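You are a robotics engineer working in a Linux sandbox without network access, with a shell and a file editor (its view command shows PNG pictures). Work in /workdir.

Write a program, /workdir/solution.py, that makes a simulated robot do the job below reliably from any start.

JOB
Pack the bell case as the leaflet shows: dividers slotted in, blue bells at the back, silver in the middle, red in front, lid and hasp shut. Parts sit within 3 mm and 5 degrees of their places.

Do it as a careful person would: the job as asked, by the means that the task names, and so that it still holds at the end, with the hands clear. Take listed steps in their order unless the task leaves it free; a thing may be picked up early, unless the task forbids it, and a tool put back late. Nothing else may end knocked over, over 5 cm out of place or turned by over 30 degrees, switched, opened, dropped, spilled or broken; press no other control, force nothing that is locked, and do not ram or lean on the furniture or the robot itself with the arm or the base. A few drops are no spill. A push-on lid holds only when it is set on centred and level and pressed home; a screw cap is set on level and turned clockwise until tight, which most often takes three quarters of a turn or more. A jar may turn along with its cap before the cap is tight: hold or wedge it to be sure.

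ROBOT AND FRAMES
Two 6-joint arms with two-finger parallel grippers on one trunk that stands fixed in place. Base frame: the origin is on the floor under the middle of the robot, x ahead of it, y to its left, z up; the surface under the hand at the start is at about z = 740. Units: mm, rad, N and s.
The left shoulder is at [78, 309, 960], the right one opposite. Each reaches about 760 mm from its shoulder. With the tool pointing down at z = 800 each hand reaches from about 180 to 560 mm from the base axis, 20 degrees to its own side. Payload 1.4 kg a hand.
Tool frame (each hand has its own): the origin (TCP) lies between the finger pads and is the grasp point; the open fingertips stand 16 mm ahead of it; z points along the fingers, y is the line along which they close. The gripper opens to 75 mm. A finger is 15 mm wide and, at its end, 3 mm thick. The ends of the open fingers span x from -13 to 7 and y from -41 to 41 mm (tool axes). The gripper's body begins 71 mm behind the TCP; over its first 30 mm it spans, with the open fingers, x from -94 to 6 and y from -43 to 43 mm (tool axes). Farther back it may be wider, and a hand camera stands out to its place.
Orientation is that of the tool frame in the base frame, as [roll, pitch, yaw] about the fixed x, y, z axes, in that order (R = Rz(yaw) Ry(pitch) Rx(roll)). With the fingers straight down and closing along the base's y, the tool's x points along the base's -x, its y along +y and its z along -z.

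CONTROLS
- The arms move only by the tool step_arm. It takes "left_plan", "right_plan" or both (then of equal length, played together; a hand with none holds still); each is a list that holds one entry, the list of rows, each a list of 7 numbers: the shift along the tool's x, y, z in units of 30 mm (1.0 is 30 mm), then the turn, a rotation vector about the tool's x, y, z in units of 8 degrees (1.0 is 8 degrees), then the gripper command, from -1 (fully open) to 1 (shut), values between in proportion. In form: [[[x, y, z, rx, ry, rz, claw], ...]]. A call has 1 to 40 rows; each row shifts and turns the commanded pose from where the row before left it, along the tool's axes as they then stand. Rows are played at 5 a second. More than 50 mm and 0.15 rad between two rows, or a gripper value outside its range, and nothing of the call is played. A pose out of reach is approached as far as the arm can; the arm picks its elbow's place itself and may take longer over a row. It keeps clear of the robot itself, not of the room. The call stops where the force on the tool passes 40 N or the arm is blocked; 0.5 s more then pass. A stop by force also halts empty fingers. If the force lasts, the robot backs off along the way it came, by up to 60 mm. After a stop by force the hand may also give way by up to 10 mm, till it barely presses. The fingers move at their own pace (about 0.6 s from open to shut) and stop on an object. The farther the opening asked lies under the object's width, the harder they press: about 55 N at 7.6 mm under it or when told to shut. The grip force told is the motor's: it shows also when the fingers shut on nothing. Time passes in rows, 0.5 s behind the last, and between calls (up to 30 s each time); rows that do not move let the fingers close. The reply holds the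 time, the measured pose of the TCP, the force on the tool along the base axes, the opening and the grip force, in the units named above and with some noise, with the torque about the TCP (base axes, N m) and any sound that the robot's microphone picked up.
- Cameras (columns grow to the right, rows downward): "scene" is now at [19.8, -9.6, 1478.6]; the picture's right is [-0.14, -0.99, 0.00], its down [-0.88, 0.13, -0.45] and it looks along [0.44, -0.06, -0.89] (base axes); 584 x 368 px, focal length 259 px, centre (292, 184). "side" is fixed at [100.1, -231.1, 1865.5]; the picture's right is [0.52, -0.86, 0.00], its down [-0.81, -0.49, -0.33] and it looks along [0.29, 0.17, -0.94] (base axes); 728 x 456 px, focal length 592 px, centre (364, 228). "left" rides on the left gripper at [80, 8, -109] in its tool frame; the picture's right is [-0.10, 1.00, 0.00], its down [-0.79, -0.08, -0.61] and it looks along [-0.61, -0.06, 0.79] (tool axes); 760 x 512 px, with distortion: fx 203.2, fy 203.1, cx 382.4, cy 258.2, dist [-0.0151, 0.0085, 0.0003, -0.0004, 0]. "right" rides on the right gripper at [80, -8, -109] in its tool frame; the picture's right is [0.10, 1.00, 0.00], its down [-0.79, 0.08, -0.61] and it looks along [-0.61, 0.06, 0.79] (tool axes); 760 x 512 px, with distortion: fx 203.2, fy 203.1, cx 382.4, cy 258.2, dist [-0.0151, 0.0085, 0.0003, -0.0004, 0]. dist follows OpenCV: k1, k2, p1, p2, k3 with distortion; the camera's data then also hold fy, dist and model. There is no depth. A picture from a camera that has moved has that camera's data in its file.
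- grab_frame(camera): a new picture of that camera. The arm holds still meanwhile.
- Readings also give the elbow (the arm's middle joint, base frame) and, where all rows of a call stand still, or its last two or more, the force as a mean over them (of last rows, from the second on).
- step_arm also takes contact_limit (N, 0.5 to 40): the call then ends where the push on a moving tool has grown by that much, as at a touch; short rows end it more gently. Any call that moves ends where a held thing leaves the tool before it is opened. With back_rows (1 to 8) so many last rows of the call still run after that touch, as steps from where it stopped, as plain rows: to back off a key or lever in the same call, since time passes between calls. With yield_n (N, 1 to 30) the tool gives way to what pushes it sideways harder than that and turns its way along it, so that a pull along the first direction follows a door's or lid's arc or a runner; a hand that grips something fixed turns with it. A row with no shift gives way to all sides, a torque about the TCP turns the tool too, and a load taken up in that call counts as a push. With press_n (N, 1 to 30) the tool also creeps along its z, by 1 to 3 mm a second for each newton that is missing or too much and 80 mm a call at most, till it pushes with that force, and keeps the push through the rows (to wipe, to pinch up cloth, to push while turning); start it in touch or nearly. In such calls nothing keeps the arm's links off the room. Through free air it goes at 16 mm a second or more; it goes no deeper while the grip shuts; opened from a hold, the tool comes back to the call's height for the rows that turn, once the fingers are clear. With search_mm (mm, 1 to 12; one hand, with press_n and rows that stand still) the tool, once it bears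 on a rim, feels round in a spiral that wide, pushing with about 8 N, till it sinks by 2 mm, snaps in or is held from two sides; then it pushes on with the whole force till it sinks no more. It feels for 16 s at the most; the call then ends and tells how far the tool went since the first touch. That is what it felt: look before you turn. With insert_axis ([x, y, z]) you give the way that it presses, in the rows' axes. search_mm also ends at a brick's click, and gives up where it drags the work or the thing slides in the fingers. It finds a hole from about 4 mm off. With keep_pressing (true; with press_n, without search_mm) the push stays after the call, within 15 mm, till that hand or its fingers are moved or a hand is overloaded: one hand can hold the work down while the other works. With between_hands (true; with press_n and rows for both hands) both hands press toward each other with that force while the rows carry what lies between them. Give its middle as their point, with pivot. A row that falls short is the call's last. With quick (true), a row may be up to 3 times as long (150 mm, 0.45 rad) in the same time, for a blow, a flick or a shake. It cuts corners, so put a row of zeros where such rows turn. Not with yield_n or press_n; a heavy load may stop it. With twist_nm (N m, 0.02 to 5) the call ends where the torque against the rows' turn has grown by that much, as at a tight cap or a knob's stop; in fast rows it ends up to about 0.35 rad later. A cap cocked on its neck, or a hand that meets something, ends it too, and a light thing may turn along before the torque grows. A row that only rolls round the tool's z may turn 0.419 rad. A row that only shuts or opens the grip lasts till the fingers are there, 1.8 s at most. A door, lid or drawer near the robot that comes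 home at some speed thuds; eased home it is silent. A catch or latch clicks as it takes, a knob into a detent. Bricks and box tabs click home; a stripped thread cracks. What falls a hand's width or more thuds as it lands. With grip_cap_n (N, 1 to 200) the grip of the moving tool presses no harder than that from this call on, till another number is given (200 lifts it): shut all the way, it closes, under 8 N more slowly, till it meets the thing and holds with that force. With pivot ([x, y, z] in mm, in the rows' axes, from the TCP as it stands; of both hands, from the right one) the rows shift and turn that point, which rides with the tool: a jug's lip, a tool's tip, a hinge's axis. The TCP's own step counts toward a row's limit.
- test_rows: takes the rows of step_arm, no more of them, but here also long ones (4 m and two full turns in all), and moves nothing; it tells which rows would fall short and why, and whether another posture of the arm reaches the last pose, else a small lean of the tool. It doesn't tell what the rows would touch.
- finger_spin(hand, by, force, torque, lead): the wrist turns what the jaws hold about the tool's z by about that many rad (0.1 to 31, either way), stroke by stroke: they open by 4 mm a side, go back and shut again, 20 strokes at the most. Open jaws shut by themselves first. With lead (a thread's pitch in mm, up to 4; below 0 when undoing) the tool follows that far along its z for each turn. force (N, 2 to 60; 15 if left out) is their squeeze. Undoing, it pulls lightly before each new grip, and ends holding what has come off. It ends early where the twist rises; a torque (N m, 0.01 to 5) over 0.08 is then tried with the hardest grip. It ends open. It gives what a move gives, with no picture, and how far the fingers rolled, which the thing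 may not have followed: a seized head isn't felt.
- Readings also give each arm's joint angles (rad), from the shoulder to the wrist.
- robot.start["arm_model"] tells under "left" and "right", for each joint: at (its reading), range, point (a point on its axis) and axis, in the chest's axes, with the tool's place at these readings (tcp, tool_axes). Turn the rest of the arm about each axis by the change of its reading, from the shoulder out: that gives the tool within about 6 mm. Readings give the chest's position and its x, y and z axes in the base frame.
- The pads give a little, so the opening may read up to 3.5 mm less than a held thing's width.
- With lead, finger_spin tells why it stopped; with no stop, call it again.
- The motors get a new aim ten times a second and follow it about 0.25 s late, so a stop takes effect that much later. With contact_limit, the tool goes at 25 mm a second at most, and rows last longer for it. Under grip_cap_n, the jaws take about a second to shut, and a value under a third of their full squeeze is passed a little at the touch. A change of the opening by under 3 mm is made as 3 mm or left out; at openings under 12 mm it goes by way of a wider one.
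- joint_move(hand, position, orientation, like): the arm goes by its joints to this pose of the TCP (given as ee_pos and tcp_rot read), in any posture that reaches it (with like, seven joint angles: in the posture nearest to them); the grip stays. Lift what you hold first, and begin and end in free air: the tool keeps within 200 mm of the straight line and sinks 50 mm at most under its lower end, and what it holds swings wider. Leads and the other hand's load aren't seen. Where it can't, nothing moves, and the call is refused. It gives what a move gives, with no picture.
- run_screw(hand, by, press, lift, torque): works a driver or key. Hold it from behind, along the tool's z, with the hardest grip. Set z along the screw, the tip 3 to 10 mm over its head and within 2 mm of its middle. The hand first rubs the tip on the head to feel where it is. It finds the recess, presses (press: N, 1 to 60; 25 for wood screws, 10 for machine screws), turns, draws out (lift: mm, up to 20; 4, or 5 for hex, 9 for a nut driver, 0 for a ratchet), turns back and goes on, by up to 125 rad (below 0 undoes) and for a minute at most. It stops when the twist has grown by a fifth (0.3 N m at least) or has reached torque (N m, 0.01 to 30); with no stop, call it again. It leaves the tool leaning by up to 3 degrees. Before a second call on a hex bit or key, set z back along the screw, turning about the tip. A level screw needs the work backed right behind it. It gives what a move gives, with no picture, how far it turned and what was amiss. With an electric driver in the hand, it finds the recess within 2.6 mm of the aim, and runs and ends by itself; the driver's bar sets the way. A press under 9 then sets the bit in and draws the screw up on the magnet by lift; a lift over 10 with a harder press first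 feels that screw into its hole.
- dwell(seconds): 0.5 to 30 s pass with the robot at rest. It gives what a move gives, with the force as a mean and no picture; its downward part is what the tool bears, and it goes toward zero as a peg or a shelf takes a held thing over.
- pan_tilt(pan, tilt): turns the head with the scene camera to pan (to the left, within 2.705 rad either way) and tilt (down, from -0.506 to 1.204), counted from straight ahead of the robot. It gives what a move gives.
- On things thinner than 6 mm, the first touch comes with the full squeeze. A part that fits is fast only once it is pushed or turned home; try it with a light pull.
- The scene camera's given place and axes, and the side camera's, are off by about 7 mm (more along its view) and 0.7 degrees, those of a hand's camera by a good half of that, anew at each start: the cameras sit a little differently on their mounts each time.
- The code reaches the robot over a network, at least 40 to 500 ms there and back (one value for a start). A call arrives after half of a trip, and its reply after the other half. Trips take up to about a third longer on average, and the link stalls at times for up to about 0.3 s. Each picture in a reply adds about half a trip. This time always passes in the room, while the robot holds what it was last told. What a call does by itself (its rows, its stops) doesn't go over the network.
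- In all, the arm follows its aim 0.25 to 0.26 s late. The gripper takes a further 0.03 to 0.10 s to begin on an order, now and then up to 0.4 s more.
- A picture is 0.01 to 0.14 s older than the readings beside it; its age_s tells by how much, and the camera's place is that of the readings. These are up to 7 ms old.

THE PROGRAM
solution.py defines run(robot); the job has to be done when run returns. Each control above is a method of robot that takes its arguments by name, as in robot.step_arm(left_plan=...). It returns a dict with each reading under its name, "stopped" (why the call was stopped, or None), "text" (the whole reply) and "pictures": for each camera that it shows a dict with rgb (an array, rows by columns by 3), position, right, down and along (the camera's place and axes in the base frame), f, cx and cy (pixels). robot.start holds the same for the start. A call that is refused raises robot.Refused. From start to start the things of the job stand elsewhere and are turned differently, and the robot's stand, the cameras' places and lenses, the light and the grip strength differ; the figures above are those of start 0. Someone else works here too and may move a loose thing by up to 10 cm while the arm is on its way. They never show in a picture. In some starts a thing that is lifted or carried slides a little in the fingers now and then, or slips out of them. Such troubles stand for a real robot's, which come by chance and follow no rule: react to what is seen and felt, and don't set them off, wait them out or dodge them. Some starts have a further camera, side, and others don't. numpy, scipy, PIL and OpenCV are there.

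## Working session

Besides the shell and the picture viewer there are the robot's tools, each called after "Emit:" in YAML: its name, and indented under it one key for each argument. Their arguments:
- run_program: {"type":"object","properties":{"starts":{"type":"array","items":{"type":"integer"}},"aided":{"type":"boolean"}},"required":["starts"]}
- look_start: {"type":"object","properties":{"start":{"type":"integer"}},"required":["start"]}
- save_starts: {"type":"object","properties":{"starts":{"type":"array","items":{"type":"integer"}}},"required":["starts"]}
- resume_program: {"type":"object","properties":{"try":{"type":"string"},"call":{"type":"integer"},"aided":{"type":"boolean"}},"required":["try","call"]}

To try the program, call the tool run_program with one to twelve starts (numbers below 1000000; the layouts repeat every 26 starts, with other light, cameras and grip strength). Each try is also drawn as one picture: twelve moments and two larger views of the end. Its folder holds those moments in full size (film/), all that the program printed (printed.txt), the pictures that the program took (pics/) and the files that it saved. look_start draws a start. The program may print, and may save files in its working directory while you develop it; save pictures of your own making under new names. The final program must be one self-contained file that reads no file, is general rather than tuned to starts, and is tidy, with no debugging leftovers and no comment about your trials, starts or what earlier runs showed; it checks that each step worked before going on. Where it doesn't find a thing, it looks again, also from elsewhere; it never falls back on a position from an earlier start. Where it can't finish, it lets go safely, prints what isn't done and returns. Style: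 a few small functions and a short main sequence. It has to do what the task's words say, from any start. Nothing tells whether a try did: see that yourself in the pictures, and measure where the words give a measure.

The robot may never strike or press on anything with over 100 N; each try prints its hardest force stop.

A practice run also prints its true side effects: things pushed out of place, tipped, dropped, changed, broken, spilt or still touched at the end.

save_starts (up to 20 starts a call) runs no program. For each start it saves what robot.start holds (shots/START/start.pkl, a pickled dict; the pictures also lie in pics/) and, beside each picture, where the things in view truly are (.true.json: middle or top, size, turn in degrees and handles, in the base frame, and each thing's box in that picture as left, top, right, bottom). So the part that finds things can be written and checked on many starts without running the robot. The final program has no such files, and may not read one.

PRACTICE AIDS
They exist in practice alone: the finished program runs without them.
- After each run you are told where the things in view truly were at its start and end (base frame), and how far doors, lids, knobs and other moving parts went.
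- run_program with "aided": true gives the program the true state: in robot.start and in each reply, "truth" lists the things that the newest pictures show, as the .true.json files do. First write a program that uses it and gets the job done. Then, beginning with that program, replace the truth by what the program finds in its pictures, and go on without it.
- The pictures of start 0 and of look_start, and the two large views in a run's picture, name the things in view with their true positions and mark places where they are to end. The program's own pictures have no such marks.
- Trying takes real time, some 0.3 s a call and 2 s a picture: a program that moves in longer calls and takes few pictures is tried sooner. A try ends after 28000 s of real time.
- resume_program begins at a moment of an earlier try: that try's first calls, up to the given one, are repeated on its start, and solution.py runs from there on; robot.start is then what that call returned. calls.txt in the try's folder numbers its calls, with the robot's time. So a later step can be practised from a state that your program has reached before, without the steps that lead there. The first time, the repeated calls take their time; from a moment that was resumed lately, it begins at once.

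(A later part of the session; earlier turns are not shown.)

```bash
cd /workdir && sed -n 420,930p solution.py
```

```text
JOINT_LOW = np.array([-148.0, -88, 38, -88, 2, -118])
JOINT_HIGH = np.array([173.0, 118, 175, 88, 178, 118])
FULL_GAP = 75.0
WRIST_MOTOR = np.array([(x, y, z) for x in (45, 81) for y, z in ((-29, 0), (-20, -20), (0, -29), (20, -20), (29, 0))])
BODY = [box((-200, -600, 0), (200, 600, 795)), box((-200, -600, 0), (175, 600, 854)),
        box((-40, -40, 0), (40, 40, 1500)), box((18, 258, 0), (102, 342, 995)), box((18, -342, 0), (102, -258, 995))]


def wrist_pose(side, joints):
    """The frame in which the wrist's motor is fixed; side is 1 for the left arm and -1 for the right."""
    a, b, c, d = joints[:4]
    return (flat(60, 300 * side, -side * a, 960) @ frame((20, 0, 0), (0, b, 0)) @ frame((0, 0, 264), (0, c - 90, 0))
            @ frame((245, 0, 60), (0, d - 90, 0)) @ up(-74))


def forward(side, joints):
    """Tool pose for six joint angles."""
    return (wrist_pose(side, joints) @ frame(turn=(side * (joints[4] - 90), 0, 0)) @ flat(0, 0, side * joints[5])
            @ tool((-44, 0, -166.3), 0, 0))


def inverse(side, pose):
    """Joint angles for a tool pose; out of reach, the elbow comes out straight."""
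    wrist = apply(pose, (-44, 0, -166.3)) - (60, 300 * side, 960)
    swing = np.degrees(np.arctan2(wrist[1], wrist[0]))
    hand = (flat(0, 0, -swing) @ pose @ tool((0, 0, 0), 0, 0))[:3, :3]
    pitch, roll, spin = Rotation.from_matrix(hand).as_euler('YXZ')
    out, high = np.hypot(*wrist[:2]) - 20 + 74 * np.sin(pitch), wrist[2] + 74 * np.cos(pitch)
    upper, fore = 264, np.hypot(245, 60)
    bend = np.arccos(np.clip((out ** 2 + high ** 2 - upper ** 2 - fore ** 2) / (2 * upper * fore), -1, 1))
    shoulder = np.arctan2(out, high) - np.arctan2(fore * np.sin(bend), upper + fore * np.cos(bend))
    elbow = bend + np.arctan2(60, 245)
    return np.r_[-side * swing, np.degrees([shoulder, elbow, pitch - shoulder - elbow + np.pi,
                                            np.pi / 2 + side * roll, side * spin])]


def blend(side, start, end, shares):
    """Tool poses on the straight way between two, with heading and tilt changing evenly."""
    ends = [np.r_[pose[:3, 3], Rotation.from_matrix((pose @ tool((0, 0, 0), 0, 0))[:3, :3]).as_euler('ZYX', True)]
            for pose in (start, end)]
    for step in ends:
        swing = np.degrees(np.arctan2(step[1] - 300 * side, step[0] - 60))
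        step[3] = swing + (step[3] - swing + 180) % 360 - 180
    steps = [ends[0] + (ends[1] - ends[0]) * share for share in shares]
    return [tool(step[:3], step[3], -step[4]) @ frame(turn=(-step[5], 0, 0)) for step in steps]


def hand_points(gap):
    """Points on the fingers, the gripper's body, its camera and the wrist."""
    fingers = [(x, s * (gap / 2 + y), z) for s in (1, -1) for x, y, z in
               ((6, 3, 16), (-5, 3, 16), (6, 8, -12), (-40, 8, -12), (6, 24, -52), (-44, 25, -54), (-94, 26, -56))]
    body = list(product((6, -44, -94), (-43, 0, 43), (-71, -101)))
    camera = [(x, y, z) for x, z in ((63, -122), (97, -96), (111, -114), (77, -140)) for y in (-32, 0, 32)]
    return np.array(fingers + body + camera + list(product((-9, -79), (-35, 35), (-166, -200))))


class Arm:
    """Moves one hand in true coordinates, making up for joint offsets, sag and friction."""

    def __init__(self, robot, name, side):
        self.robot, self.name, self.side = robot, name, side
        self.offsets, self.fix = np.zeros(6), np.eye(4)
        self.sag, self.drag = np.zeros(6), np.array([0.17, 0.35, 0.22, 0.25, 0.25, 0.25])
        self.opening, self.load, self.took_at = FULL_GAP, None, None
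        self.tint, self.barred = 0, []
        self.read(robot.start)
        self.aim = self.joints
        self.told_mount = inv(forward(side, self.joints)) @ View(robot.start['pictures'][name]).pose
        self.mount = self.told_mount

    def read(self, reply):
        pose = frame(reply[self.name + '_ee_pos'])
        pose[:3, :3] = Rotation.from_euler('xyz', reply[self.name + '_tcp_rot']).as_matrix()
        self.joints, self.gap = inverse(self.side, pose), reply[self.name + '_finger_gap']

    @property
    def pose(self):
        return self.fix @ forward(self.side, self.joints + self.offsets)

    def holds(self):
        return self.load and (7 < self.gap < self.load.opening - 10 if self.load.is_bell else 0.7 < self.gap < 4)

    def solve(self, pose):
        return inverse(self.side, inv(self.fix) @ pose) - self.offsets

    def slack(self, poses):
        """Degrees left to the nearest joint limit."""
        joints = np.array([self.solve(pose) for pose in poses])
        return min((joints - JOINT_LOW).min(), (JOINT_HIGH - joints).min())

    def view(self):
        view = View(self.robot.grab_frame(camera=self.name)['pictures'][self.name])
        self.joints = inverse(self.side, view.pose @ inv(self.told_mount))
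        view.pose = self.pose @ self.mount
        return view

    def steps(self, aims):
        """The tool's shifts and turns from each set of joint angles to the next."""
        poses = [forward(self.side, joints) for joints in aims]
        return [untwist(inv(one) @ other) for one, other in zip(poses, poses[1:])]

    def rows(self, steps):
        return {self.name + '_plan': [[[*map(float, step / (30, 30, 30, 8, 8, 8)), 1 - 2 * self.opening / FULL_GAP]
                                       for step in steps]]}

    def reaches(self, poses):
        """Whether the robot would let the hand go through these poses."""
        rows = self.rows(self.steps([self.aim, *map(self.solve, poses)]))
        return 'fall short' not in self.robot.test_rows(**rows)['text']

    def play(self, steps, **options):
        """Sends shifts and turns of the commanded pose; returns why the arm stopped early, if it did."""
        for first in range(0, len(steps), 40):
            reply = self.robot.step_arm(**self.rows(steps[first:first + 40]), **options)
            self.read(reply)
            if reply['stopped'] or 'out of reach' in reply['text']:
                self.aim = self.joints + self.sag
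                if 'out of reach' in reply['text'] or 'forearm' in reply['text']:
                    self.barred.append(self.pose)
                return reply['stopped'] or f'the {self.name} arm fell short'
        return None

    def grip(self, opening, force=200):
        self.opening = opening
        self.play([np.zeros(6)] * (3 if force == 200 else 6), grip_cap_n=force)

    def follow(self, poses, touching=False, **options):
        """Plays a path. Each joint is led by its friction; what is missed in free air is learnt."""
        steps, last, way = [], self.joints, np.zeros(6)
        if self.slack(poses[-1:]) < -15:
            raise Trouble(f'out of reach for the {self.name} arm')
        for joints in map(self.solve, poses):
            way = np.clip(way + (joints - last) / 0.2, -1, 1)
            aim = joints + self.sag + way * self.drag
            step, = self.steps([self.aim, aim])
            steps += self.steps(np.linspace(self.aim, aim, 2 + int(max(norm(step[:3]) / 45, norm(step[3:]) / 7.7))))
            self.aim, last = aim, joints
        stopped = self.play(steps + [np.zeros(6)] * 2, **options)
        if not stopped and not touching:
            missed = np.clip(last - self.joints, -0.6, 0.6)
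            self.sag = np.clip(self.sag + 0.5 * missed, -2.5, 2.5)
            self.drag = np.clip(self.drag + 0.05 * missed * way, 0.03, 0.8)
        return stopped

    def move(self, goal, step=25, **options):
        way = untwist(inv(self.pose) @ goal)
        count = int(np.ceil(max(norm(way[:3]) / step, norm(way[3:]) / 4.5, 1)))
        shares = 0.5 - 0.5 * np.cos(np.pi * np.arange(1, count + 1) / count)
        return self.follow(blend(self.side, self.pose, goal, shares), **options)

    def go(self, goal, step=25):
        stopped = self.move(goal, step)
        if stopped:
            raise Trouble(stopped)

    def settle(self, goal, point=(0, 0, 0), within=0.8):
        """Nudges the command until a point that rides with the tool is where the goal pose has it."""
        sent = apply(self.pose, point)
        for _ in range(9):
            error = apply(goal, point) - apply(self.pose, point)
            if norm(error * (1, 1, 0.35)) < within:
                return
            if norm(sent - apply(self.pose, point)) > 18:
                raise Trouble(f'the {self.name} hand is held back')
            aim, count = forward(self.side, self.aim), int(norm(error) / 5) + 2
            self.aim, sent = inverse(self.side, frame(0.75 * error) @ aim), sent + 0.75 * error
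            stopped = self.play([np.r_[0.75 * error @ aim[:3, :3] / count, 0, 0, 0]] * count + [np.zeros(6)])
            if stopped:
                raise Trouble(stopped)


# ---------------------------------------------------------------- what stands on the table

class Part:
    """A divider or a bell; its pose counts from its holder, which is a thing or an arm."""

    def __init__(self, kind, holder, pose):
        self.kind, self.holder, self.local, self.home = kind, holder, pose, (holder, pose)
        self.is_bell = kind not in ('long', 'short')
        self.half = {'long': LONG, 'short': SHORT}.get(kind)
        self.solid = divider_shape(self.half) if self.half else (np.zeros((0, 4, 3)), BELL_BOXES)
        self.extent = (21, 21, 84) if self.is_bell else (self.half, 2, DIVIDER_HEIGHT)
        self.grip_height, self.lift = (HANDLE, 96) if self.is_bell else (38, 62)
        self.tilt = self.origin = self.bound = None
        self.packed, self.tries, self.setbacks = False, 0, 0

    @property
    def pose(self):
        return self.holder.pose @ self.local

    @property
    def lean(self):
        return np.degrees(np.arccos(min(self.pose[2, 2], 1)))

    @property
    def opening(self):
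        return 46 if self.grip_height == SKIRT else 26

    def shape(self, eye):
        return (bell_outline(eye), []) if self.is_bell else self.solid

    def hull(self):
        x, y, z = self.extent
        return box((-x, -y, 0), (x, y, z), self.pose)

    def corners(self):
        x, y, z = self.extent
        return np.array(list(product((-x, 0, x), (-y, y), (0, z / 2))))


class Thing:
    """The case, the rack or the tray."""

    def __init__(self, table, index, name, shape, marks, surround):
        self.table, self.name, self.slots = table, name, slice(12 + 3 * index, 15 + 3 * index)
        self.bare, self.marks, self.surround = shape, marks, surround
        self.usual_match = Counter()  # for each arm that has seen the thing where it now stands

    @property
    def pose(self):
        return flat(*self.table.state[self.slots], TABLE)

    def parts(self):
        return [part for part in self.table.parts if part.holder is self]

    def landmarks(self):
        """The parts that help to place the thing; packed bells do not, as they are checked against it."""
        return [part for part in self.parts() if not (part.is_bell and self is self.table.case)]

    def shape(self, eye):
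        edges = [moved(part.local, part.shape(apply(inv(part.local), eye))[0]) for part in self.landmarks()]
        return (np.concatenate([self.bare[0]] + edges),
                self.bare[1] + [block for part in self.parts() if not part.is_bell
                                for block in placed(part.local, part.solid[1])])


class Table:
    """Keeps a Kalman estimate of both arms' joint offsets and of where the things stand."""

    def __init__(self, robot):
        def marks(half_x, half_y, z, limit=np.inf):
            points = ring(half_x, half_y, z, ANY, 20)[:, 0]
            return points[points[:, 0] < limit]

        self.robot, self.parts, self.lid, self.hasp = robot, [], 100.0, 80.0
        self.left, self.right = self.arms = Arm(robot, 'left', 1), Arm(robot, 'right', -1)
        self.state, self.cov = np.zeros(21), np.diag([2.0 ** 2] * 12 + [0.0] * 9)
        self.top = SimpleNamespace(pose=up(TABLE), bare=([], []))
        self.lost_at, self.strays, self.shaken = None, [], False
        lid = lid_pose(self.lid)
        self.case = Thing(self, 0, 'case', case_shape(),
                          np.r_[marks(80, 88, 52), marks(80, 88, 8), marks(40, 55, 8),
                                apply(lid, np.r_[marks(80, 88, 4), marks(80, 88, 40)])],
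                          np.r_[marks(100, 112, 0, 60), apply(lid, marks(100, 112, 45, 60))])
        self.rack = Thing(self, 1, 'rack', rack_shape(), marks(78, 88, 8), marks(98, 108, 8))
        self.tray = Thing(self, 2, 'tray', tray_shape(), marks(117.5, 117.5, 11),
                          np.r_[marks(103, 103, 11), marks(133, 133, 11)])

    def other(self, arm):
        return self.left if arm is self.right else self.right

    def lose(self, part):
        """Forgets where a bell is; a divider that left the hand is next sought where it was taken."""
        if part.is_bell:
            self.lost_at = apply(part.pose, BELL_MIDDLE)
            self.shaken |= norm(self.lost_at[:2] - self.case.pose[:2, 3]) < 150
            self.parts.remove(part)
        elif part.holder in self.arms:
            part.holder, part.local = part.origin

    def missing(self):
        """The colours of the bells whose places are not known."""
        return list((Counter(COLOURS * 3) - Counter(part.kind for part in self.parts)).elements())

    def ground(self, x, y, lying=False):
        """The frame on which a bell would rest there; in the case, a lying one rests on the dividers."""
        for thing, half, z in ((self.tray, 120, TRAY_FLOOR), (self.case, 90, CASE_FLOOR + lying * DIVIDER_HEIGHT)):
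            if np.abs(apply(inv(thing.pose), (x, y, TABLE))).max() < half:
                return frame((x, y, TABLE + z))
        return frame((x, y, TABLE))

    def admits(self, bell, margin=3):
        """Whether a missing bell could be there: above the ground, and with its axis clear of other things."""
        axis = apply(bell.pose, [(0, 0, 10), (0, 0, 25), (0, 0, 75)])
        others = [block for part in self.parts for block in placed(part.pose, part.solid[1])]
        others += placed(self.case.pose, self.case.bare[1][:4])
        return (bell.kind in self.missing() and clearance(axis[:2], others) > margin
                and all(z > self.ground(x, y)[2, 3] - 4 for x, y, z in axis))

    def doubt(self, thing, mm, degrees):
        extra = np.zeros(21)
        extra[thing.slots] = mm ** 2, mm ** 2, degrees ** 2
        return np.diag(extra)

    def spot(self, view, thing):
        """Finds a thing anywhere in a picture of the head camera; tells whether it did."""
        def refine(place):
            x, match = fit(view, thing.shape, lambda x: flat(*(place + x * (12, 8, 3)), TABLE), 3, [])
            return match, *(place + x * (12, 8, 3))

        places = search_table(view, table_cues(view)[thing.name], thing.marks, thing.surround)
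        places += [(x, y, turn - np.copysign(90, turn)) for x, y, turn in places if abs(turn) > 30]  # nearly square
        match, *place = max(map(refine, places), default=[0])
        if match < 0.25:
            return False
        if norm((place - self.state[thing.slots]) / (30, 30, 5)) > 1:
            self.state[thing.slots], self.cov[thing.slots], self.cov[:, thing.slots] = place, 0, 0
            thing.usual_match.clear()
        self.cov += self.doubt(thing, 9, 1.5)
        return True

    def blocks(self, arm, *without):
        """What hides things from a hand's camera."""
        boxes = [block for part in self.parts if part not in without for block in placed(part.pose, part.solid[1])]
        if self.case not in without:
            boxes += placed(self.case.pose, self.case.bare[1][:4]) + [self.lid_box()]
        return boxes + placed(arm.pose, hand_boxes(arm.gap))

    def lid_box(self):
        return box((-86, -95, 0), (86, 95, 48), self.case.pose @ lid_pose(self.lid))

    def look(self, arm, thing):
        """Fits a thing in a new picture of the hand's camera, and corrects the arm by it."""
        def in_tool(state):
            return inv(forward(arm.side, arm.joints + state[own])) @ flat(*state[thing.slots], TABLE)

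        view, own = arm.view(), slice(0, 6) if arm is self.left else slice(6, 12)
        if thing is self.top:
            return view
        guess, noise = in_tool(self.state), np.diag([2, 2, 2, 0.8, 0.8, 0.8]) ** 2
        slopes = np.stack([untwist(in_tool(self.state + 0.01 * e) @ inv(guess)) / 0.01 for e in np.eye(21)], 1)
        hand, blocks, found = arm.pose, self.blocks(arm, thing, *thing.landmarks()), []
        for mm, degrees, starts in ((2, 1, 150), (12, 5, 700)):
            spread = np.linalg.cholesky(slopes @ (self.cov + self.doubt(thing, mm, degrees)) @ slopes.T + noise)
            x, match = fit(view, thing.shape, lambda x: hand @ twist(spread @ x) @ guess, 6, blocks, starts)
            found.append((match, *spread @ x))
            if match > 0.55:
                break
        match, *error = max(found)
        surprise = error @ inv(slopes @ self.cov @ slopes.T + noise) @ error
        self.judge(arm, thing, match, error, surprise)
        gain = self.cov @ slopes.T @ inv(slopes @ self.cov @ slopes.T + noise)
        self.state, self.cov = self.state + gain @ error, self.cov - gain @ slopes @ self.cov
        self.left.offsets, self.right.offsets = self.state[:6], self.state[6:12]
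        arm.fix = thing.pose @ inv(twist(error) @ guess) @ inv(forward(arm.side, arm.joints + arm.offsets))
        view.pose = arm.pose @ arm.mount
        return view

    def judge(self, arm, thing, match, error, surprise):
        """Refuses a fit that matches too poorly; after a good one that is far off, the thing counts as moved."""
        as_expected, usual = norm(np.divide(error, (4, 4, 4, 1.5, 1.5, 1.5))) < 1, thing.usual_match[arm]
        if match < (0.2 if as_expected else max(0.3, usual * (0.85 if surprise > 20 else 0.6))):
            thing.usual_match.clear()
            raise Trouble(f'the {thing.name} is not where it was')
        thing.usual_match[arm] = ((usual or match) + match) / 2
        self.cov += self.doubt(thing, 0.5, 0.15)
        if surprise > 20:
            self.cov += self.doubt(thing, 20, 8)
            thing.usual_match[self.other(arm)] = 0

    def measure(self, view, arm, part, spread, starts=60):
        """Refines a part's pose along the axes that the spread allows; returns the match."""
        def change(x):
            return up(pivot) @ twist(axes @ x) @ up(-pivot)

        def shape(eye):  # in the dark case, the glint on a bell's knob hides its outline
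            edges, boxes = part.shape(eye)
            return edges[edges[:, 0, 2] < (KNOB if part.holder is self.case else np.inf)], boxes

        axes, pose = np.diag(spread)[:, np.array(spread) > 0], part.pose
        pivot = part.grip_height if part.holder is arm else BELL_MIDDLE[2]
        blocks = self.blocks(arm, part)
        if part.holder is not arm:
            blocks += placed(part.holder.pose, part.holder.bare[1])
        x, match = fit(view, shape, lambda x: pose @ change(x), axes.shape[1], blocks, starts)
        part.local = part.local @ change(x)
        return match

    def miscolours(self, view, arm, part):
        """Whether a bell on the tray shows another colour than it should."""
        if part.holder is not self.tray or part.lean > 25:
            return False
        samples = skirt_blueness(view, part.pose, self.blocks(arm, part)) - arm.tint
        return len(samples) > 40 and bell_colour(samples) != part.kind

    def obstacles(self, *without):
        """What a hand has to keep clear of; the leaflet stands behind the tray."""
        boxes = [self.lid_box(), box((-8, -14, -47), (2, 14, 2), self.case.pose @ hasp_pose(self.lid, self.hasp)),
                 box((-999, -999, 0), (999, 999, TABLE)), box((150, -260, 0), (300, 200, 330), self.tray.pose),
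                 box((-120, -120, -50), (120, 120, TRAY_FLOOR), self.tray.pose)]
        boxes += [wall for thing in (self.case, self.rack, self.tray) for wall in placed(thing.pose, thing.bare[1][:4])]
        standing = [part for part in self.parts if part not in without and part.holder not in self.arms]
        return boxes + BODY + [part.hull() for part in standing]

    def room(self, arm, poses, points, *without):
        """The least of the clearance in mm and the joints' slack in degrees over some poses."""
        points = [apply(pose, points) for pose in poses]
        points += [apply(wrist_pose(arm.side, arm.solve(pose)), WRIST_MOTOR) for pose in poses]
        return min(clearance(np.concatenate(points), self.obstacles(*without)), arm.slack(poses) + 2)

    def travel(self, arm, goal):
        """Takes a hand to the goal, drawing it back on the way as far as the lid and the rest require."""
        def room(route):
            stops = [arm.pose] + route
            return self.room(arm, [pose for a, b in zip(stops, stops[1:])
                                   for pose in blend(arm.side, a, b, np.linspace(0, 1, 12))], points)

        points = hand_points(max(arm.gap, arm.opening))
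        if arm.load:
            points = np.r_[points, apply(arm.load.local, arm.load.corners())]
        height = max(arm.pose[2, 3], goal[2, 3], TABLE + 150)
        turned = frame(arm.pose[:3, 3] - goal[:3, 3]) @ goal
        routes = [[goal]] + [[frame((-back, 0, height - pose[2, 3])) @ pose for pose in (first, goal)] + [goal]
                             for first in (arm.pose, turned) for back in (0, 40, 80, 120, 160)]
        enough = min(self.room(arm, [arm.pose, goal], points) - 2, 15)
        route = max(routes, key=lambda route: min(room(route), enough))
        for pose in route:
            arm.go(pose)


# ---------------------------------------------------------------- looking

ANY_POSE = np.array([4, 4, 4, 7, 7, 0])
FAINT = 0.17  # a part that matches less is not there


def park(table, arm):
    goal = tool((240, 480 * arm.side, 960), 0, 0)
    if norm(arm.pose[:3, 3] - goal[:3, 3]) > 40:
        table.travel(arm, goal)


def survey(table):
    """Finds the three things with the head camera, from other directions if need be."""
    missing = [table.case, table.rack, table.tray]
    for pan, tilt in ((0.1, 1.08), (0.45, 1.0), (-0.35, 1.0), (0.1, 0.85)):
        table.robot.pan_tilt(pan=pan, tilt=tilt)
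        view = View(table.robot.grab_frame(camera='scene')['pictures']['scene'])
        missing = [thing for thing in missing if not table.spot(view, thing)]
        if not missing:
            return
    raise Trouble(f'the {missing[0].name} was not found')


def calibrate(table, arm):
    """Finds where the hand's camera truly sits, from the open fingers in its picture, and its tint."""
    spread, found = np.array([3, 3, 5, 0.5, 0.5, 0.5]), []
    for heading in (20, 50, -10):
        table.travel(arm, tool((340, 400 * arm.side, 910), heading * arm.side, 5))
        view, edges = arm.view(), finger_edges(arm.gap, arm.side)
        view.pose = np.eye(4)
        x, match = fit(view, lambda _: (edges, []), lambda x: twist(x * spread) @ inv(arm.told_mount), 6, [])
        found.append((match, *x))
        if match > 0.78:
            break
    arm.mount = arm.told_mount @ inv(twist(max(found)[1:] * spread))
    arm.tint = np.median(blueness(view.image[:200, 200:560]))


def rise_over(table, arm, place, heading, height, tilts):
    """Takes a hand to about a height over a place, in the first way that has room."""
    for asides, headings in (((0, 40), (heading, heading - 25 * arm.side)), ((0, 60, 120), (0, 50, -50))):
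        poses = [place @ tool((x, y * arm.side, height), turn, tilt)
                 for y, turn, x, tilt in product(asides, headings, (-60, -30, -90, 0, -140, -200), tilts)]
        poses.sort(key=lambda pose: norm((pose - place)[:2, 3]) > 120)
        rooms = [min(table.room(arm, [pose], hand_points(arm.gap)), 12) for pose in poses]
        if max(rooms) > 0:
            break
    table.travel(arm, poses[np.argmax(rooms)])


def overlook(table, arm, thing, heading=0):
    """Looks at a thing from well above its front."""
    rise_over(table, arm, thing.pose, heading, 220 if thing is table.tray else 170, (25, 10, 40))
    return table.look(arm, thing)


def acquaint(table, arm, *things):
    """Parks the other hand, and lets this one overlook the things that it has not seen where they now stand."""
    park(table, table.other(arm))
    return [overlook(table, arm, thing) for thing in things if thing is not table.top and not thing.usual_match[arm]]


def peer(table, arm, point, heading=0):
    """Looks steeply down on a point."""
    rise_over(table, arm, flat(point[0] + 50, point[1], 0, TABLE), heading, 150, (0, 15, 30))
    return arm.view()


def find_bells(table, expected=None):
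    """Finds the bells that stand on or by the tray; if some are expected there, only those count."""
    arm, tray = table.right, table.tray
    table.parts = [part for part in table.parts if part.holder is not tray]
    for heading in (0, 35, -30):
        view = overlook(table, arm, tray, heading)
        blocks = placed(arm.pose, hand_boxes(arm.gap)) + placed(table.case.pose, [box((-90, -99, 0), (90, 99, 99))])
        stands = [table.ground(x, y) for x, y, _ in apply(tray.pose, grid(0, 0, 200, 200, 20))]
        for score, pose in search_bells(view, stands, 20, blocks):
            bell = Part(bell_colour(skirt_blueness(view, pose, blocks) - arm.tint), tray, inv(tray.pose) @ pose)
            if (score > 0.38 and bell.kind in table.missing() and nearest(bell, tray.parts()) > 36
                    and (expected is None or nearest(bell, [old for old in expected if old.kind == bell.kind]) < 5)):
                table.parts.append(bell)
        if len(tray.parts()) == (9 if expected is None else len(expected)):
            return


def nearest(bell, others):
    """The distance between a bell's middle and that of the nearest of the other bells."""
    return min([norm(apply(bell.pose - other.pose, BELL_MIDDLE)) for other in others if other.is_bell], default=np.inf)
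```

```bash
cd /workdir && sed -n 930,1440p solution.py
```

```text
def find_stray(table):
    """Looks closely, from where it was lost on, for a missing bell in any pose."""
    start = table.tray.pose[:3, 3] if table.lost_at is None else table.lost_at
    points = sorted(apply(table.tray.pose, grid(0, 150, 75, 450, 150)), key=lambda point: norm(point - start))
    best_score, best = 0.48, None
    for count, point in enumerate([start] + points):
        arm = table.left if point[1] > 130 else table.right
        park(table, table.other(arm))
        for bell in suspects(table, arm, point):
            score = confirm(table, arm, bell) if best_score < 0.72 else 0
            if score > best_score:
                best_score, best = score, bell
        if best_score > 0.72 - 0.015 * count:
            break
    if best is None:
        raise Trouble(f'a {table.missing()[0]} bell was not found')
    table.strays.append(best.pose)
    return best


def suspects(table, arm, point):
    """The likeliest missing bells around a point: upright, leaning in the case, or lying."""
    view, blocks, bells, found = peer(table, arm, point), table.blocks(arm), [], []
    for tilt, turn, step in ((0, 360, 20), (12, 45, 20), (36, 20, 20), (54, 12, 20), (100, 10, 40)):
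        grounds = [table.ground(x, y, tilt > 70) for x, y, _ in grid(*point[:2], 120, 120, step)]
        stands = [ground @ tipped(heading, tilt) for ground in grounds for heading in range(0, 360, turn)
                  if not 25 < tilt < 70 or ground[2, 3] == TABLE + CASE_FLOOR]
        for score, pose in search_bells(view, stands, step, blocks):
            bell = Part(bell_colour(skirt_blueness(view, pose, blocks) - arm.tint), table.top, up(-TABLE) @ pose)
            if score > 0.25 and table.admits(bell, -2):
                merit = table.measure(view, arm, bell, ANY_POSE) + likeness(view, bell.pose, blocks)[0]
                found.append((merit * table.admits(bell), *apply(bell.pose, BELL_MIDDLE)[:2], len(bells)))
                bells.append(bell)
    return [bells[int(index)] for merit, _, _, index in peaks(found, 6, 3) if merit > 0.55]


def confirm(table, arm, bell):
    """Measures what may be a missing bell from more sides, and scores it; less so if it was tried before."""
    scores, samples = [], []
    for heading, doubt in ((50, 1), (-50, 0.7), (0, 0.4)):
        view, blocks = peer(table, arm, apply(bell.pose, BELL_MIDDLE), heading), table.blocks(arm)
        scores.append(table.measure(view, arm, bell, doubt * ANY_POSE) + likeness(view, bell.pose, blocks)[0])
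        samples.extend(skirt_blueness(view, bell.pose, blocks) - arm.tint)
        if np.mean(scores) < 0.38:
            break
    bell.kind = bell_colour(samples)
    if bell.lean < 6:
        bell.local = up(-TABLE) @ table.ground(*apply(bell.pose, BELL_MIDDLE)[:2])
    tried = sum(norm(apply(bell.pose - pose, [(0, 0, 0), (0, 0, 84)])) < 20 for pose in table.strays)
    return (np.mean(scores) - 0.1 * tried) * table.admits(bell)


# ---------------------------------------------------------------- packing

PLACES = ([('long', flat(x, 0, 90, CASE_FLOOR)) for x in (26.25, -26.25)]
          + [('short', flat(0, y, 0, CASE_FLOOR)) for y in (-29.25, 29.25)]
          + [(colour, flat(x, y, 0, CASE_FLOOR))
             for colour, x in zip(COLOURS, (52.5, 0, -52.5)) for y in (58.5, 0, -58.5)])


def grasp_pose(part, heading, tilt):
    """The hand in the frame of a part that it holds; from the side, it takes a bell with the fingertips."""
    return tool((0, 0, part.grip_height), heading, tilt) @ up(-11 if abs(tilt) > 45 else 0)


def best_heading(table, arm, part, place, tilt, *without):
    """How well, and with which heading, a hand can hold a part at a place and above it."""
    def merit(heading):
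        low = place @ grasp_pose(part, heading, tilt)
        poses = [low, up(part.lift / 2) @ low, up(part.lift) @ low]
        novelty = [norm(apply(pose, points) - apply(barred, points), axis=1).max() - 30
                   for pose in poses for barred in arm.barred]
        return (min(table.room(arm, poses, points, part, *without), 14, *novelty)
                - 0.02 * abs(arm.solve(low)[5]) - 30 * abs(low[2, 1]))

    points = np.minimum(hand_points(part.opening), (np.inf, np.inf, 2 if abs(tilt) > 45 else 16))
    return max((merit(heading), heading) for heading in (range(-180, 180, 12) if part.is_bell else (0, 180)))


def plan(table, arm, part, start, goal):
    """The merit, heading and tilt of the best grasp that suits a part both at the start and at the goal."""
    options = []
    for tilt in (24, 32, 40) if part.is_bell else (5, 15, 25, 35, 42):
        (here, heading), (there, _) = (best_heading(table, arm, part, place, tilt) for place in (start, goal))
        options.append((min(here, there) - (0.15 if part.is_bell else 0.03) * (tilt - 22), heading, tilt))
    return max(options)


def choose(table, kind, place):
    """Plans the next move toward a place: arm, part, heading and tilt. The part learns where it is bound."""
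    goal, loose = table.case.pose @ place, [part for part in table.parts if part.kind == kind and not part.packed]
    loose = ([part for part in loose if norm((part.pose - goal)[:2, 3]) < 20]
             or [part for part in loose if part.holder is not table.tray] or loose)
    moves = []
    for arm in [table.right, table.left] if loose[0].is_bell else [table.left]:
        moves += [(*plan(table, arm, part, part.pose, goal), arm, part, (table.case, place)) for part in loose]
        merit, heading, tilt, arm, part, bound = max(moves, key=lambda move: move[0])
        if merit > 6:
            break
    if merit < 4 and part.is_bell:
        spot = free_spot(table, part, [(table.left, 40), (table.right, 24)])[1]
        first = plan(table, table.right, part, part.pose, spot)
        if min(first[0], plan(table, table.left, part, spot, goal)[0]) > merit + 2:
            (merit, heading, tilt), arm, bound = first, table.right, (table.tray, inv(table.tray.pose) @ spot)
    if merit < -15:
        raise Trouble(f'no hand can take a {kind} part to its place')
    part.bound = bound
    return arm, part, heading, tilt


def free_spot(table, bell, holds, lying=False):
    """The merit and pose of the best free place on the tray or out beside the things, for holds (arm, tilt)."""
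    def distance(spot, parts):
        return min([norm((part.pose - spot)[:2] @ (*BELL_MIDDLE, 1)) for part in parts], default=np.inf)

    def merit(spot):
        return (min(best_heading(table, arm, bell, spot, tilt)[0] for arm, tilt in holds)
                - max(0, 170 - distance(spot, [part for part in others if part.lean > 25])) / 15)

    others, radius = [part for part in table.parts if part is not bell], 55 if lying else 27
    points = [point for point in grid(0, -90, 90, 180, 30, 0) if abs(np.abs(point).max() - 118) > radius]
    points = np.r_[apply(table.tray.pose, points), apply(table.rack.pose, grid(0, 165, 60, 0, 30, 0))]
    stances = [tipped(heading, 100) for heading in (-110, -90, 90, 110)] if lying else [np.eye(4)]
    spots = [table.ground(x, y) @ stance for x, y, _ in points for stance in stances]
    free = [(merit(spot), spot) for spot in spots if distance(spot, others) > radius + 27]
    return max(free, key=lambda pair: pair[0])


def gauge(table, arm, view):
    """Measures how the held part sits in the fingers; a bell may have slid a long way down in them."""
    part, held, fits = arm.load, arm.load.local, []
    spread = (2, 0.3, 2, 0.3, 2, 0) if part.is_bell else (1, 0.3, 1.5, 0.2, 1.5, 0.2)
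    for slid in (0, 7, 14, 21) if part.is_bell else (0,):
        part.local = held @ up(-slid)
        fits.append((table.measure(view, arm, part, spread) - slid / 300, part.local))
    part.local = max(fits, key=lambda found: found[0])[1]


def approach(table, arm, part, grasp):
    """Brings the open hand down over a part, and makes sure on the way that it is the one meant."""
    holder, askew = part.holder, part.lean > 1
    acquaint(table, arm, table.case, holder)
    arm.opening = part.opening
    table.travel(arm, up(part.lift) @ part.pose @ grasp)
    spread = (3, 3, 3, 3, 3, 0) if askew else (3, 3, 0, 0, 0, 0) if part.is_bell else (3, 0.5, 0, 0, 0, 0.3)
    view = table.look(arm, holder)
    if table.measure(view, arm, part, spread) < FAINT or table.miscolours(view, arm, part):
        table.lose(part)
        raise Trouble(f'a {part.kind} part is not where it was')
    arm.go(up(34) @ part.pose @ grasp, 12)
    if part.is_bell:
        table.measure(arm.view(), arm, part, (1.5, 1.5, 1.5, 2 * askew, 2 * askew, 0))
    else:
        table.measure(table.look(arm, holder), arm, part, (1, 0.5, 0, 0, 0, 0.3))


def pick(table, arm, part, heading, tilt):
    grasp, askew = grasp_pose(part, heading, tilt), part.lean > 1
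    approach(table, arm, part, grasp)
    if abs(tilt) > 45:
        arm.settle(up(5) @ part.pose @ grasp)
        arm.move(up(-1) @ part.pose @ grasp, 3, touching=True)
    else:
        arm.settle(part.pose @ grasp)
    arm.grip(0)
    shift = untwist(inv(arm.pose) @ part.pose @ grasp)
    part.origin, arm.took_at = (part.holder, part.local), arm.pose
    part.local = twist(shift * (1, 0, 1, 0, 1, 0)) @ inv(grasp_pose(part, 0, tilt))
    part.holder, part.tilt, arm.load = arm, tilt, part
    if not arm.holds():
        raise Trouble(f'the fingers missed a {part.kind} part')
    arm.go(up(part.lift) @ arm.pose, 10)
    if part.is_bell and not askew:
        gauge(table, arm, arm.view())


def set_aside(table, arm):
    """Sets the held bell on a free spot.

    Held from the side, it is left on its rim to rock upright, or else laid down so that it is easier to take.
    """
    bell, sideways = arm.load, abs(arm.load.tilt) > 45
    tilt = bell.tilt - 15 * np.sign(bell.tilt) * sideways
    merit, spot = free_spot(table, bell, [(arm, tilt)])
    if sideways and (merit < 4 or abs(tilt) > 70):
        tilt = bell.tilt
        merit, spot = free_spot(table, bell, [(arm, tilt), (arm, -75)], lying=True)
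    hand = spot @ grasp_pose(bell, best_heading(table, arm, bell, spot, tilt)[1], tilt)
    table.travel(arm, up(bell.lift) @ hand)
    arm.go(up(12) @ hand, 10)
    arm.move(up(-2) @ hand, 3, touching=True)
    arm.load = None
    table.lose(bell)
    arm.grip(bell.opening + 8)
    arm.go(up(10) @ hand @ up(-30), 8)
    arm.go(up(bell.lift) @ arm.pose, 12)


def stand_up(table, bell):
    """Takes a toppled bell, by its skirt if the handle is out of reach, or first a bell that is in the way."""
    others = [part for part in table.parts if part.is_bell and not part.packed and part.lean < 25]
    options = []
    for bell.grip_height, without in product((HANDLE, SKIRT), ([], others)):
        grasps = [(*best_heading(table, arm, bell, bell.pose, tilt, *without), tilt, arm, bell.grip_height, without)
                  for arm in table.arms for tilt in (*range(-42, 43, 14), *range(55, 136, 10), *range(-105, -54, 10))]
        options.append(max(grasps, key=lambda g: min(g[0], 6) - 0.05 * abs(g[2]) - 2.5 * g[3].side))
        if options[-1][0] > -2:
            break
    merit, heading, tilt, arm, bell.grip_height, without = max(options, key=lambda option: option[0])
    if merit < -10:
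        table.lose(bell)
        raise Trouble(f'a {bell.kind} bell lies where no hand can take it')
    if without:
        points = apply(bell.pose @ grasp_pose(bell, heading, tilt), hand_points(bell.opening))
        bell, arm = min(others, key=lambda part: clearance(points, [part.hull()])), table.right
        _, heading, tilt = plan(table, arm, bell, bell.pose, bell.pose)
    bell.bound = None
    pick(table, arm, bell, heading, tilt)
    set_aside(table, arm)


def gather(table):
    """Finds the bells that are missing, and stands up those that have toppled."""
    for _ in range(16):
        toppled = [part for part in table.parts if part.lean > 25]
        if table.missing():
            table.parts.append(find_stray(table))
        elif toppled:
            stand_up(table, toppled[0])
        else:
            return
    raise Trouble('a bell does not stand up')


def hover(table, arm, goal):
    """Takes the hand to the goal, and corrects it until the picture has the held part where it should be."""
    part = arm.load
    for _ in range(5):
        arm.settle(goal(), part.local[:3, 3], 0.6)
        table.look(arm, part.bound[0])
        error = (goal() @ part.local - part.pose)[:3, 3]
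        if norm(error[:2]) < 0.75:
            return


def slot_in(table, arm, hand):
    """Lowers a divider between its ribs, shifted along its length if it lands on top, and presses it home.

    One that will not go in may have turned in the fingers, so it is sent back to the rack for a new grasp.
    """
    def press(stages, enough):
        for height, sway in stages:
            arm.move(hand(height, along), 4, touching=True)
            if sway:
                arm.follow([hand(height, along + sway * np.cos(angle), sway * np.sin(angle))
                            for angle in np.arange(0, 7, 0.7)] + [hand(height, along)], touching=True)
            left = (arm.pose - hand(0))[2, 3]
            if left < enough or left - height > 27:
                break
        return left

    for along in (-1, 2, -4, 5):
        hover(table, arm, lambda: hand(55, along))
        if press([(32, 0), (39, 4), (28, 4)], 37) < 37:
            left = press([(15, 0), (-3, 0), (-10, 3), (-18, 6)], 1.2)
            arm.move(arm.pose, touching=True)
            if left < 12:
                return
            break
        arm.move(hand(57), 6, touching=True)
    arm.load.bound = arm.load.home
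    raise Trouble('a divider does not go into its slots')


def put(table, arm):
    """Sets the held part down where it is bound.

    A long divider leans toward the robot as far as its slots allow, so that the wrist clears the lid.
    """
    def hand(height, along=0, across=0):
        above = frame((0, 0, height), (-np.clip(height / 11, 1, 3.5) * (part.kind == 'long'), 0, 0))
        return holder.pose @ place @ above @ flat(0, 0, heading) @ flat(along, across) @ inv(part.local)

    part, (holder, place) = arm.load, arm.load.bound
    acquaint(table, arm, table.case, holder)
    heading = best_heading(table, arm, part, holder.pose @ place, part.tilt)[1]
    table.travel(arm, hand(part.lift))
    gauge(table, arm, table.look(arm, holder))
    arm.go(hand(55), 10)
    if part.is_bell:
        gauge(table, arm, table.look(arm, holder))
        arm.settle(hand(46), part.local[:3, 3], 2)
        ahead = 0.07 * (part.tilt - 17)  # a bell comes to rest nearer to a leaning hand
        arm.go(hand(9, ahead), 10)
        hover(table, arm, lambda: hand(3.5, ahead))
    else:
        slot_in(table, arm, hand)
    part.local, part.holder, arm.load = place, holder, None
    arm.grip(24)
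    arm.go(up(part.lift) @ arm.pose, 12)
    inspect(table, arm, part)


def inspect(table, arm, part):
    """Measures whether a part that was just let go sits where it is bound."""
    holder, place = part.bound
    if not part.is_bell:
        table.travel(arm, part.pose @ flat(0, 70) @ inv(part.pose) @ arm.pose)
    spread = (1.5, 1.5, 0, 0, 0, 0) if part.is_bell else (0, 0, 2, 0, 0, 0)
    if table.measure(table.look(arm, holder), arm, part, spread) < FAINT:
        table.lose(part)
        raise Trouble(f'a {part.kind} part is not where it was put')
    error = untwist(inv(place) @ part.local)
    part.packed = holder is table.case and norm(error[:3]) < (min(2.1 + 0.2 * part.tries, 2.7) if part.is_bell else 3)
    part.tries += holder is table.case
    if part.packed and not part.is_bell:
        part.local = place


def review(table):
    """Measures the packed bells from three sides; those that have shifted count as loose again."""
    arm, finds = table.left, {part: [] for part in table.parts if part.is_bell and part.packed}
    acquaint(table, arm, table.case)
    for y, heading in ((58, 45), (0, 0), (-58, -45)):
        rise_over(table, arm, table.case.pose @ flat(90, y), heading, 130, (0, 12, 25, 40))
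        view = table.look(arm, table.case)
        for bell, found in finds.items():
            bell.local = bell.bound[1]
            found.append((max(table.measure(view, arm, bell, (2.5, 2.5, 0, 0, 0, 0)) - 0.2, 0.01), bell.local))
    for bell, found in finds.items():
        weights, poses = zip(*found)
        bell.local = np.average(poses, 0, weights)
        bell.packed = norm((bell.local - bell.bound[1])[:3, 3]) < 2.6
    table.shaken = False


def fetch(table, kind, place):
    """Picks up a part for a place; the move is planned anew if a first look has corrected the arm."""
    gather(table)
    arm, part, *grasp = choose(table, kind, place)
    if acquaint(table, arm, table.case, part.holder):
        arm, part, *grasp = choose(table, kind, place)
    pick(table, arm, part, *grasp)


def pack(table, count):
    """Fills that many of the places, in the leaflet's order."""
    for _ in range(9):
        gaps = [(kind, place) for kind, place in PLACES[:count]
                if not any(part.packed and part.bound[1] is place for part in table.parts)]
        if gaps:
            if not any(arm.load for arm in table.arms):
                fetch(table, *gaps[0])
            arm = table.left if table.left.load else table.right
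            (put if arm.load.bound else set_aside)(table, arm)
        elif table.shaken:
            review(table)
        else:
            return
    raise Trouble('a part does not sit in its place')


# ---------------------------------------------------------------- closing

def close_lid(table):
    """Pinches the hasp and eases the lid down along its arc."""
    def hand(angle):
        pinch = apply(hasp_pose(angle, 80), (0, 0, -36))
        return table.case.pose @ tool(pinch, 0, tilt + (60 - tilt) * angle / 100) @ up(-4)

    arm = table.left
    park(table, table.right)
    overlook(table, arm, table.case)
    for tilt in (28, 24, 20, 16):
        if arm.reaches([frame((-8, 0, 0)) @ hand(angle) for angle in (30, -2)]):
            break
    arm.opening = 50
    table.travel(arm, hand(table.lid) @ up(-70))
    arm.go(hand(table.lid), 10)
    arm.grip(0, 10)
    if 22 < arm.gap < 29:
        arc = np.r_[np.arange(table.lid - 1, 10, -3), 10:-1.9:-0.3]
        arm.follow([hand(angle) for angle in arc], touching=True)
        table.lid = min(arc, key=lambda angle: norm(hand(angle)[:3, 3] - arm.pose[:3, 3]))
    shut = table.lid < 3 and 22 < arm.gap < 29
    arm.grip(50)
    arm.go(arm.pose @ up(-50))
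    if not shut:
        raise Trouble('the lid did not shut')
    table.lid, table.case.bare = 0.0, shut_case_shape()


def measure_hasp(table, arm):
    def pose_at(x, start):
        return table.case.pose @ frame(x[1:]) @ hasp_pose(0, start + 7 * x[0])

    view, blocks = table.look(arm, table.case), placed(arm.pose, hand_boxes(arm.gap))
    fits = [(*fit(view, hasp_shape, lambda x: pose_at(x * (1, 0.4, 0.7, 0.7), start), 4, blocks, 30), start)
            for start in range(0, 101, 14)]
    x, match, start = max(fits, key=lambda found: found[1])
    table.hasp = start + 7 * x[0]
    if match < 0.3:
        raise Trouble('the hasp was not seen')


def close_hasp(table):
    """Folds the hasp down with a fingertip, which passes beside its stud, until it is seen to be shut."""
    def hand(angle, deeper=0):
        tip = frame(apply(hasp_pose(0, angle), (deeper - 4, -9 * arm.side, -41)), (0, -lean, 0))
        return table.case.pose @ tip @ tool((0, 0, 0), -90 * arm.side, 10) @ up(-16)

    points = hand_points(0)
    for lean, arm in product((42, 36, 30, 24), table.arms):
        poses = [hand(115), hand(60, -15), hand(0, -10)]
        if (table.room(arm, poses, points[points[:, 2] < -30]) > 5
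                and arm.reaches([frame((-8, 0, 0)) @ pose for pose in poses])):
            break
    acquaint(table, arm, table.case)
    arm.opening = 0
    table.travel(arm, hand(115))
    measure_hasp(table, arm)
    for deeper in (8, 12, 20, 30, 40):
        before, arc = table.hasp, [hand(angle) for angle in np.arange(table.hasp + 20, 0, -7)]
        arm.follow(arc + [hand(0, depth) for depth in range(0, deeper + 1, 2)], touching=True)
        back = [hand(0, depth) for depth in range(deeper, -12, -8)]
        arm.follow(back + [hand(30, -15), hand(60, -15)], touching=True)
        measure_hasp(table, arm)
        if table.hasp < -0.5 or before - 1 < table.hasp < 3:
            break
    arm.go(up(30) @ hand(100))
    if table.hasp >= 3:
        raise Trouble('the hasp did not shut')


# ---------------------------------------------------------------- the job

def prepare(table):
    for arm in table.arms:
        arm.go(tool((240, 480 * arm.side, 960), 0, 0))
    table.parts = [Part(kind, table.rack, flat(x, 0, 90, TRAY_FLOOR))
                   for kind, x in (('long', 60), ('long', 20), ('short', -20), ('short', -60))]
    survey(table)
    calibrate(table, table.right)
    find_bells(table)
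    acquaint(table, table.right, table.case)
    park(table, table.right)
    calibrate(table, table.left)
    acquaint(table, table.left, table.rack, table.case)


def recover(table):
    """Takes the hands out of the way and finds everything anew; a part that is held up twice is to be put back."""
    for arm in table.arms:
        if arm.load and not arm.holds():
            table.lose(arm.load)
            arm.load = None
        if arm.load:
            arm.load.setbacks += 1
            if arm.load.setbacks % 2 == 0:
                arm.load.bound = None if arm.load.is_bell else arm.load.home
        else:
            arm.grip(max(arm.opening, 26))
        if arm.pose[2, 3] < TABLE + 150:
            goals = [frame((-back, 0, TABLE + 160 - arm.pose[2, 3])) @ arm.pose for back in (0, 25, 50, 80)]
            arm.move(max(goals, key=lambda goal: min(arm.slack([goal]), 0)), 12)
        park(table, arm)
    if table.lid > 90:
        survey(table)
    if table.missing() and table.tray.parts():
        find_bells(table, table.tray.parts())


def attempt(table, step, *details):
    """Does a step, again after each trouble; tells whether it worked."""
    for troubles in range(6):
        try:
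            if troubles:
                recover(table)
            step(table, *details)
            return True
        except (Trouble, ValueError, table.robot.Refused) as trouble:
            print('Trouble:', trouble)
    return False


def withdraw(table):
    """Puts back what a hand still holds, and takes both hands clear."""
    for arm in table.arms:
        if arm.holds():
            table.travel(arm, up(arm.load.lift) @ arm.took_at)
            arm.move(arm.took_at, 5, touching=True)
            arm.grip(arm.load.opening)
            arm.go(up(100) @ arm.pose, 12)
        park(table, arm)


def run(robot):
    table = Table(robot)
    steps = [('finding the things', prepare)]
    steps += [(f'{kind} {"bell" if kind in COLOURS else "divider"}', pack, index + 1)
              for index, (kind, _) in enumerate(PLACES)]
    steps += [('lid', close_lid), ('hasp', close_hasp)]
    while steps and attempt(table, *steps[0][1:]):
        steps.pop(0)
    attempt(table, withdraw)
    if steps:
        print('Not done:', ', '.join(step[0] for step in steps))
```

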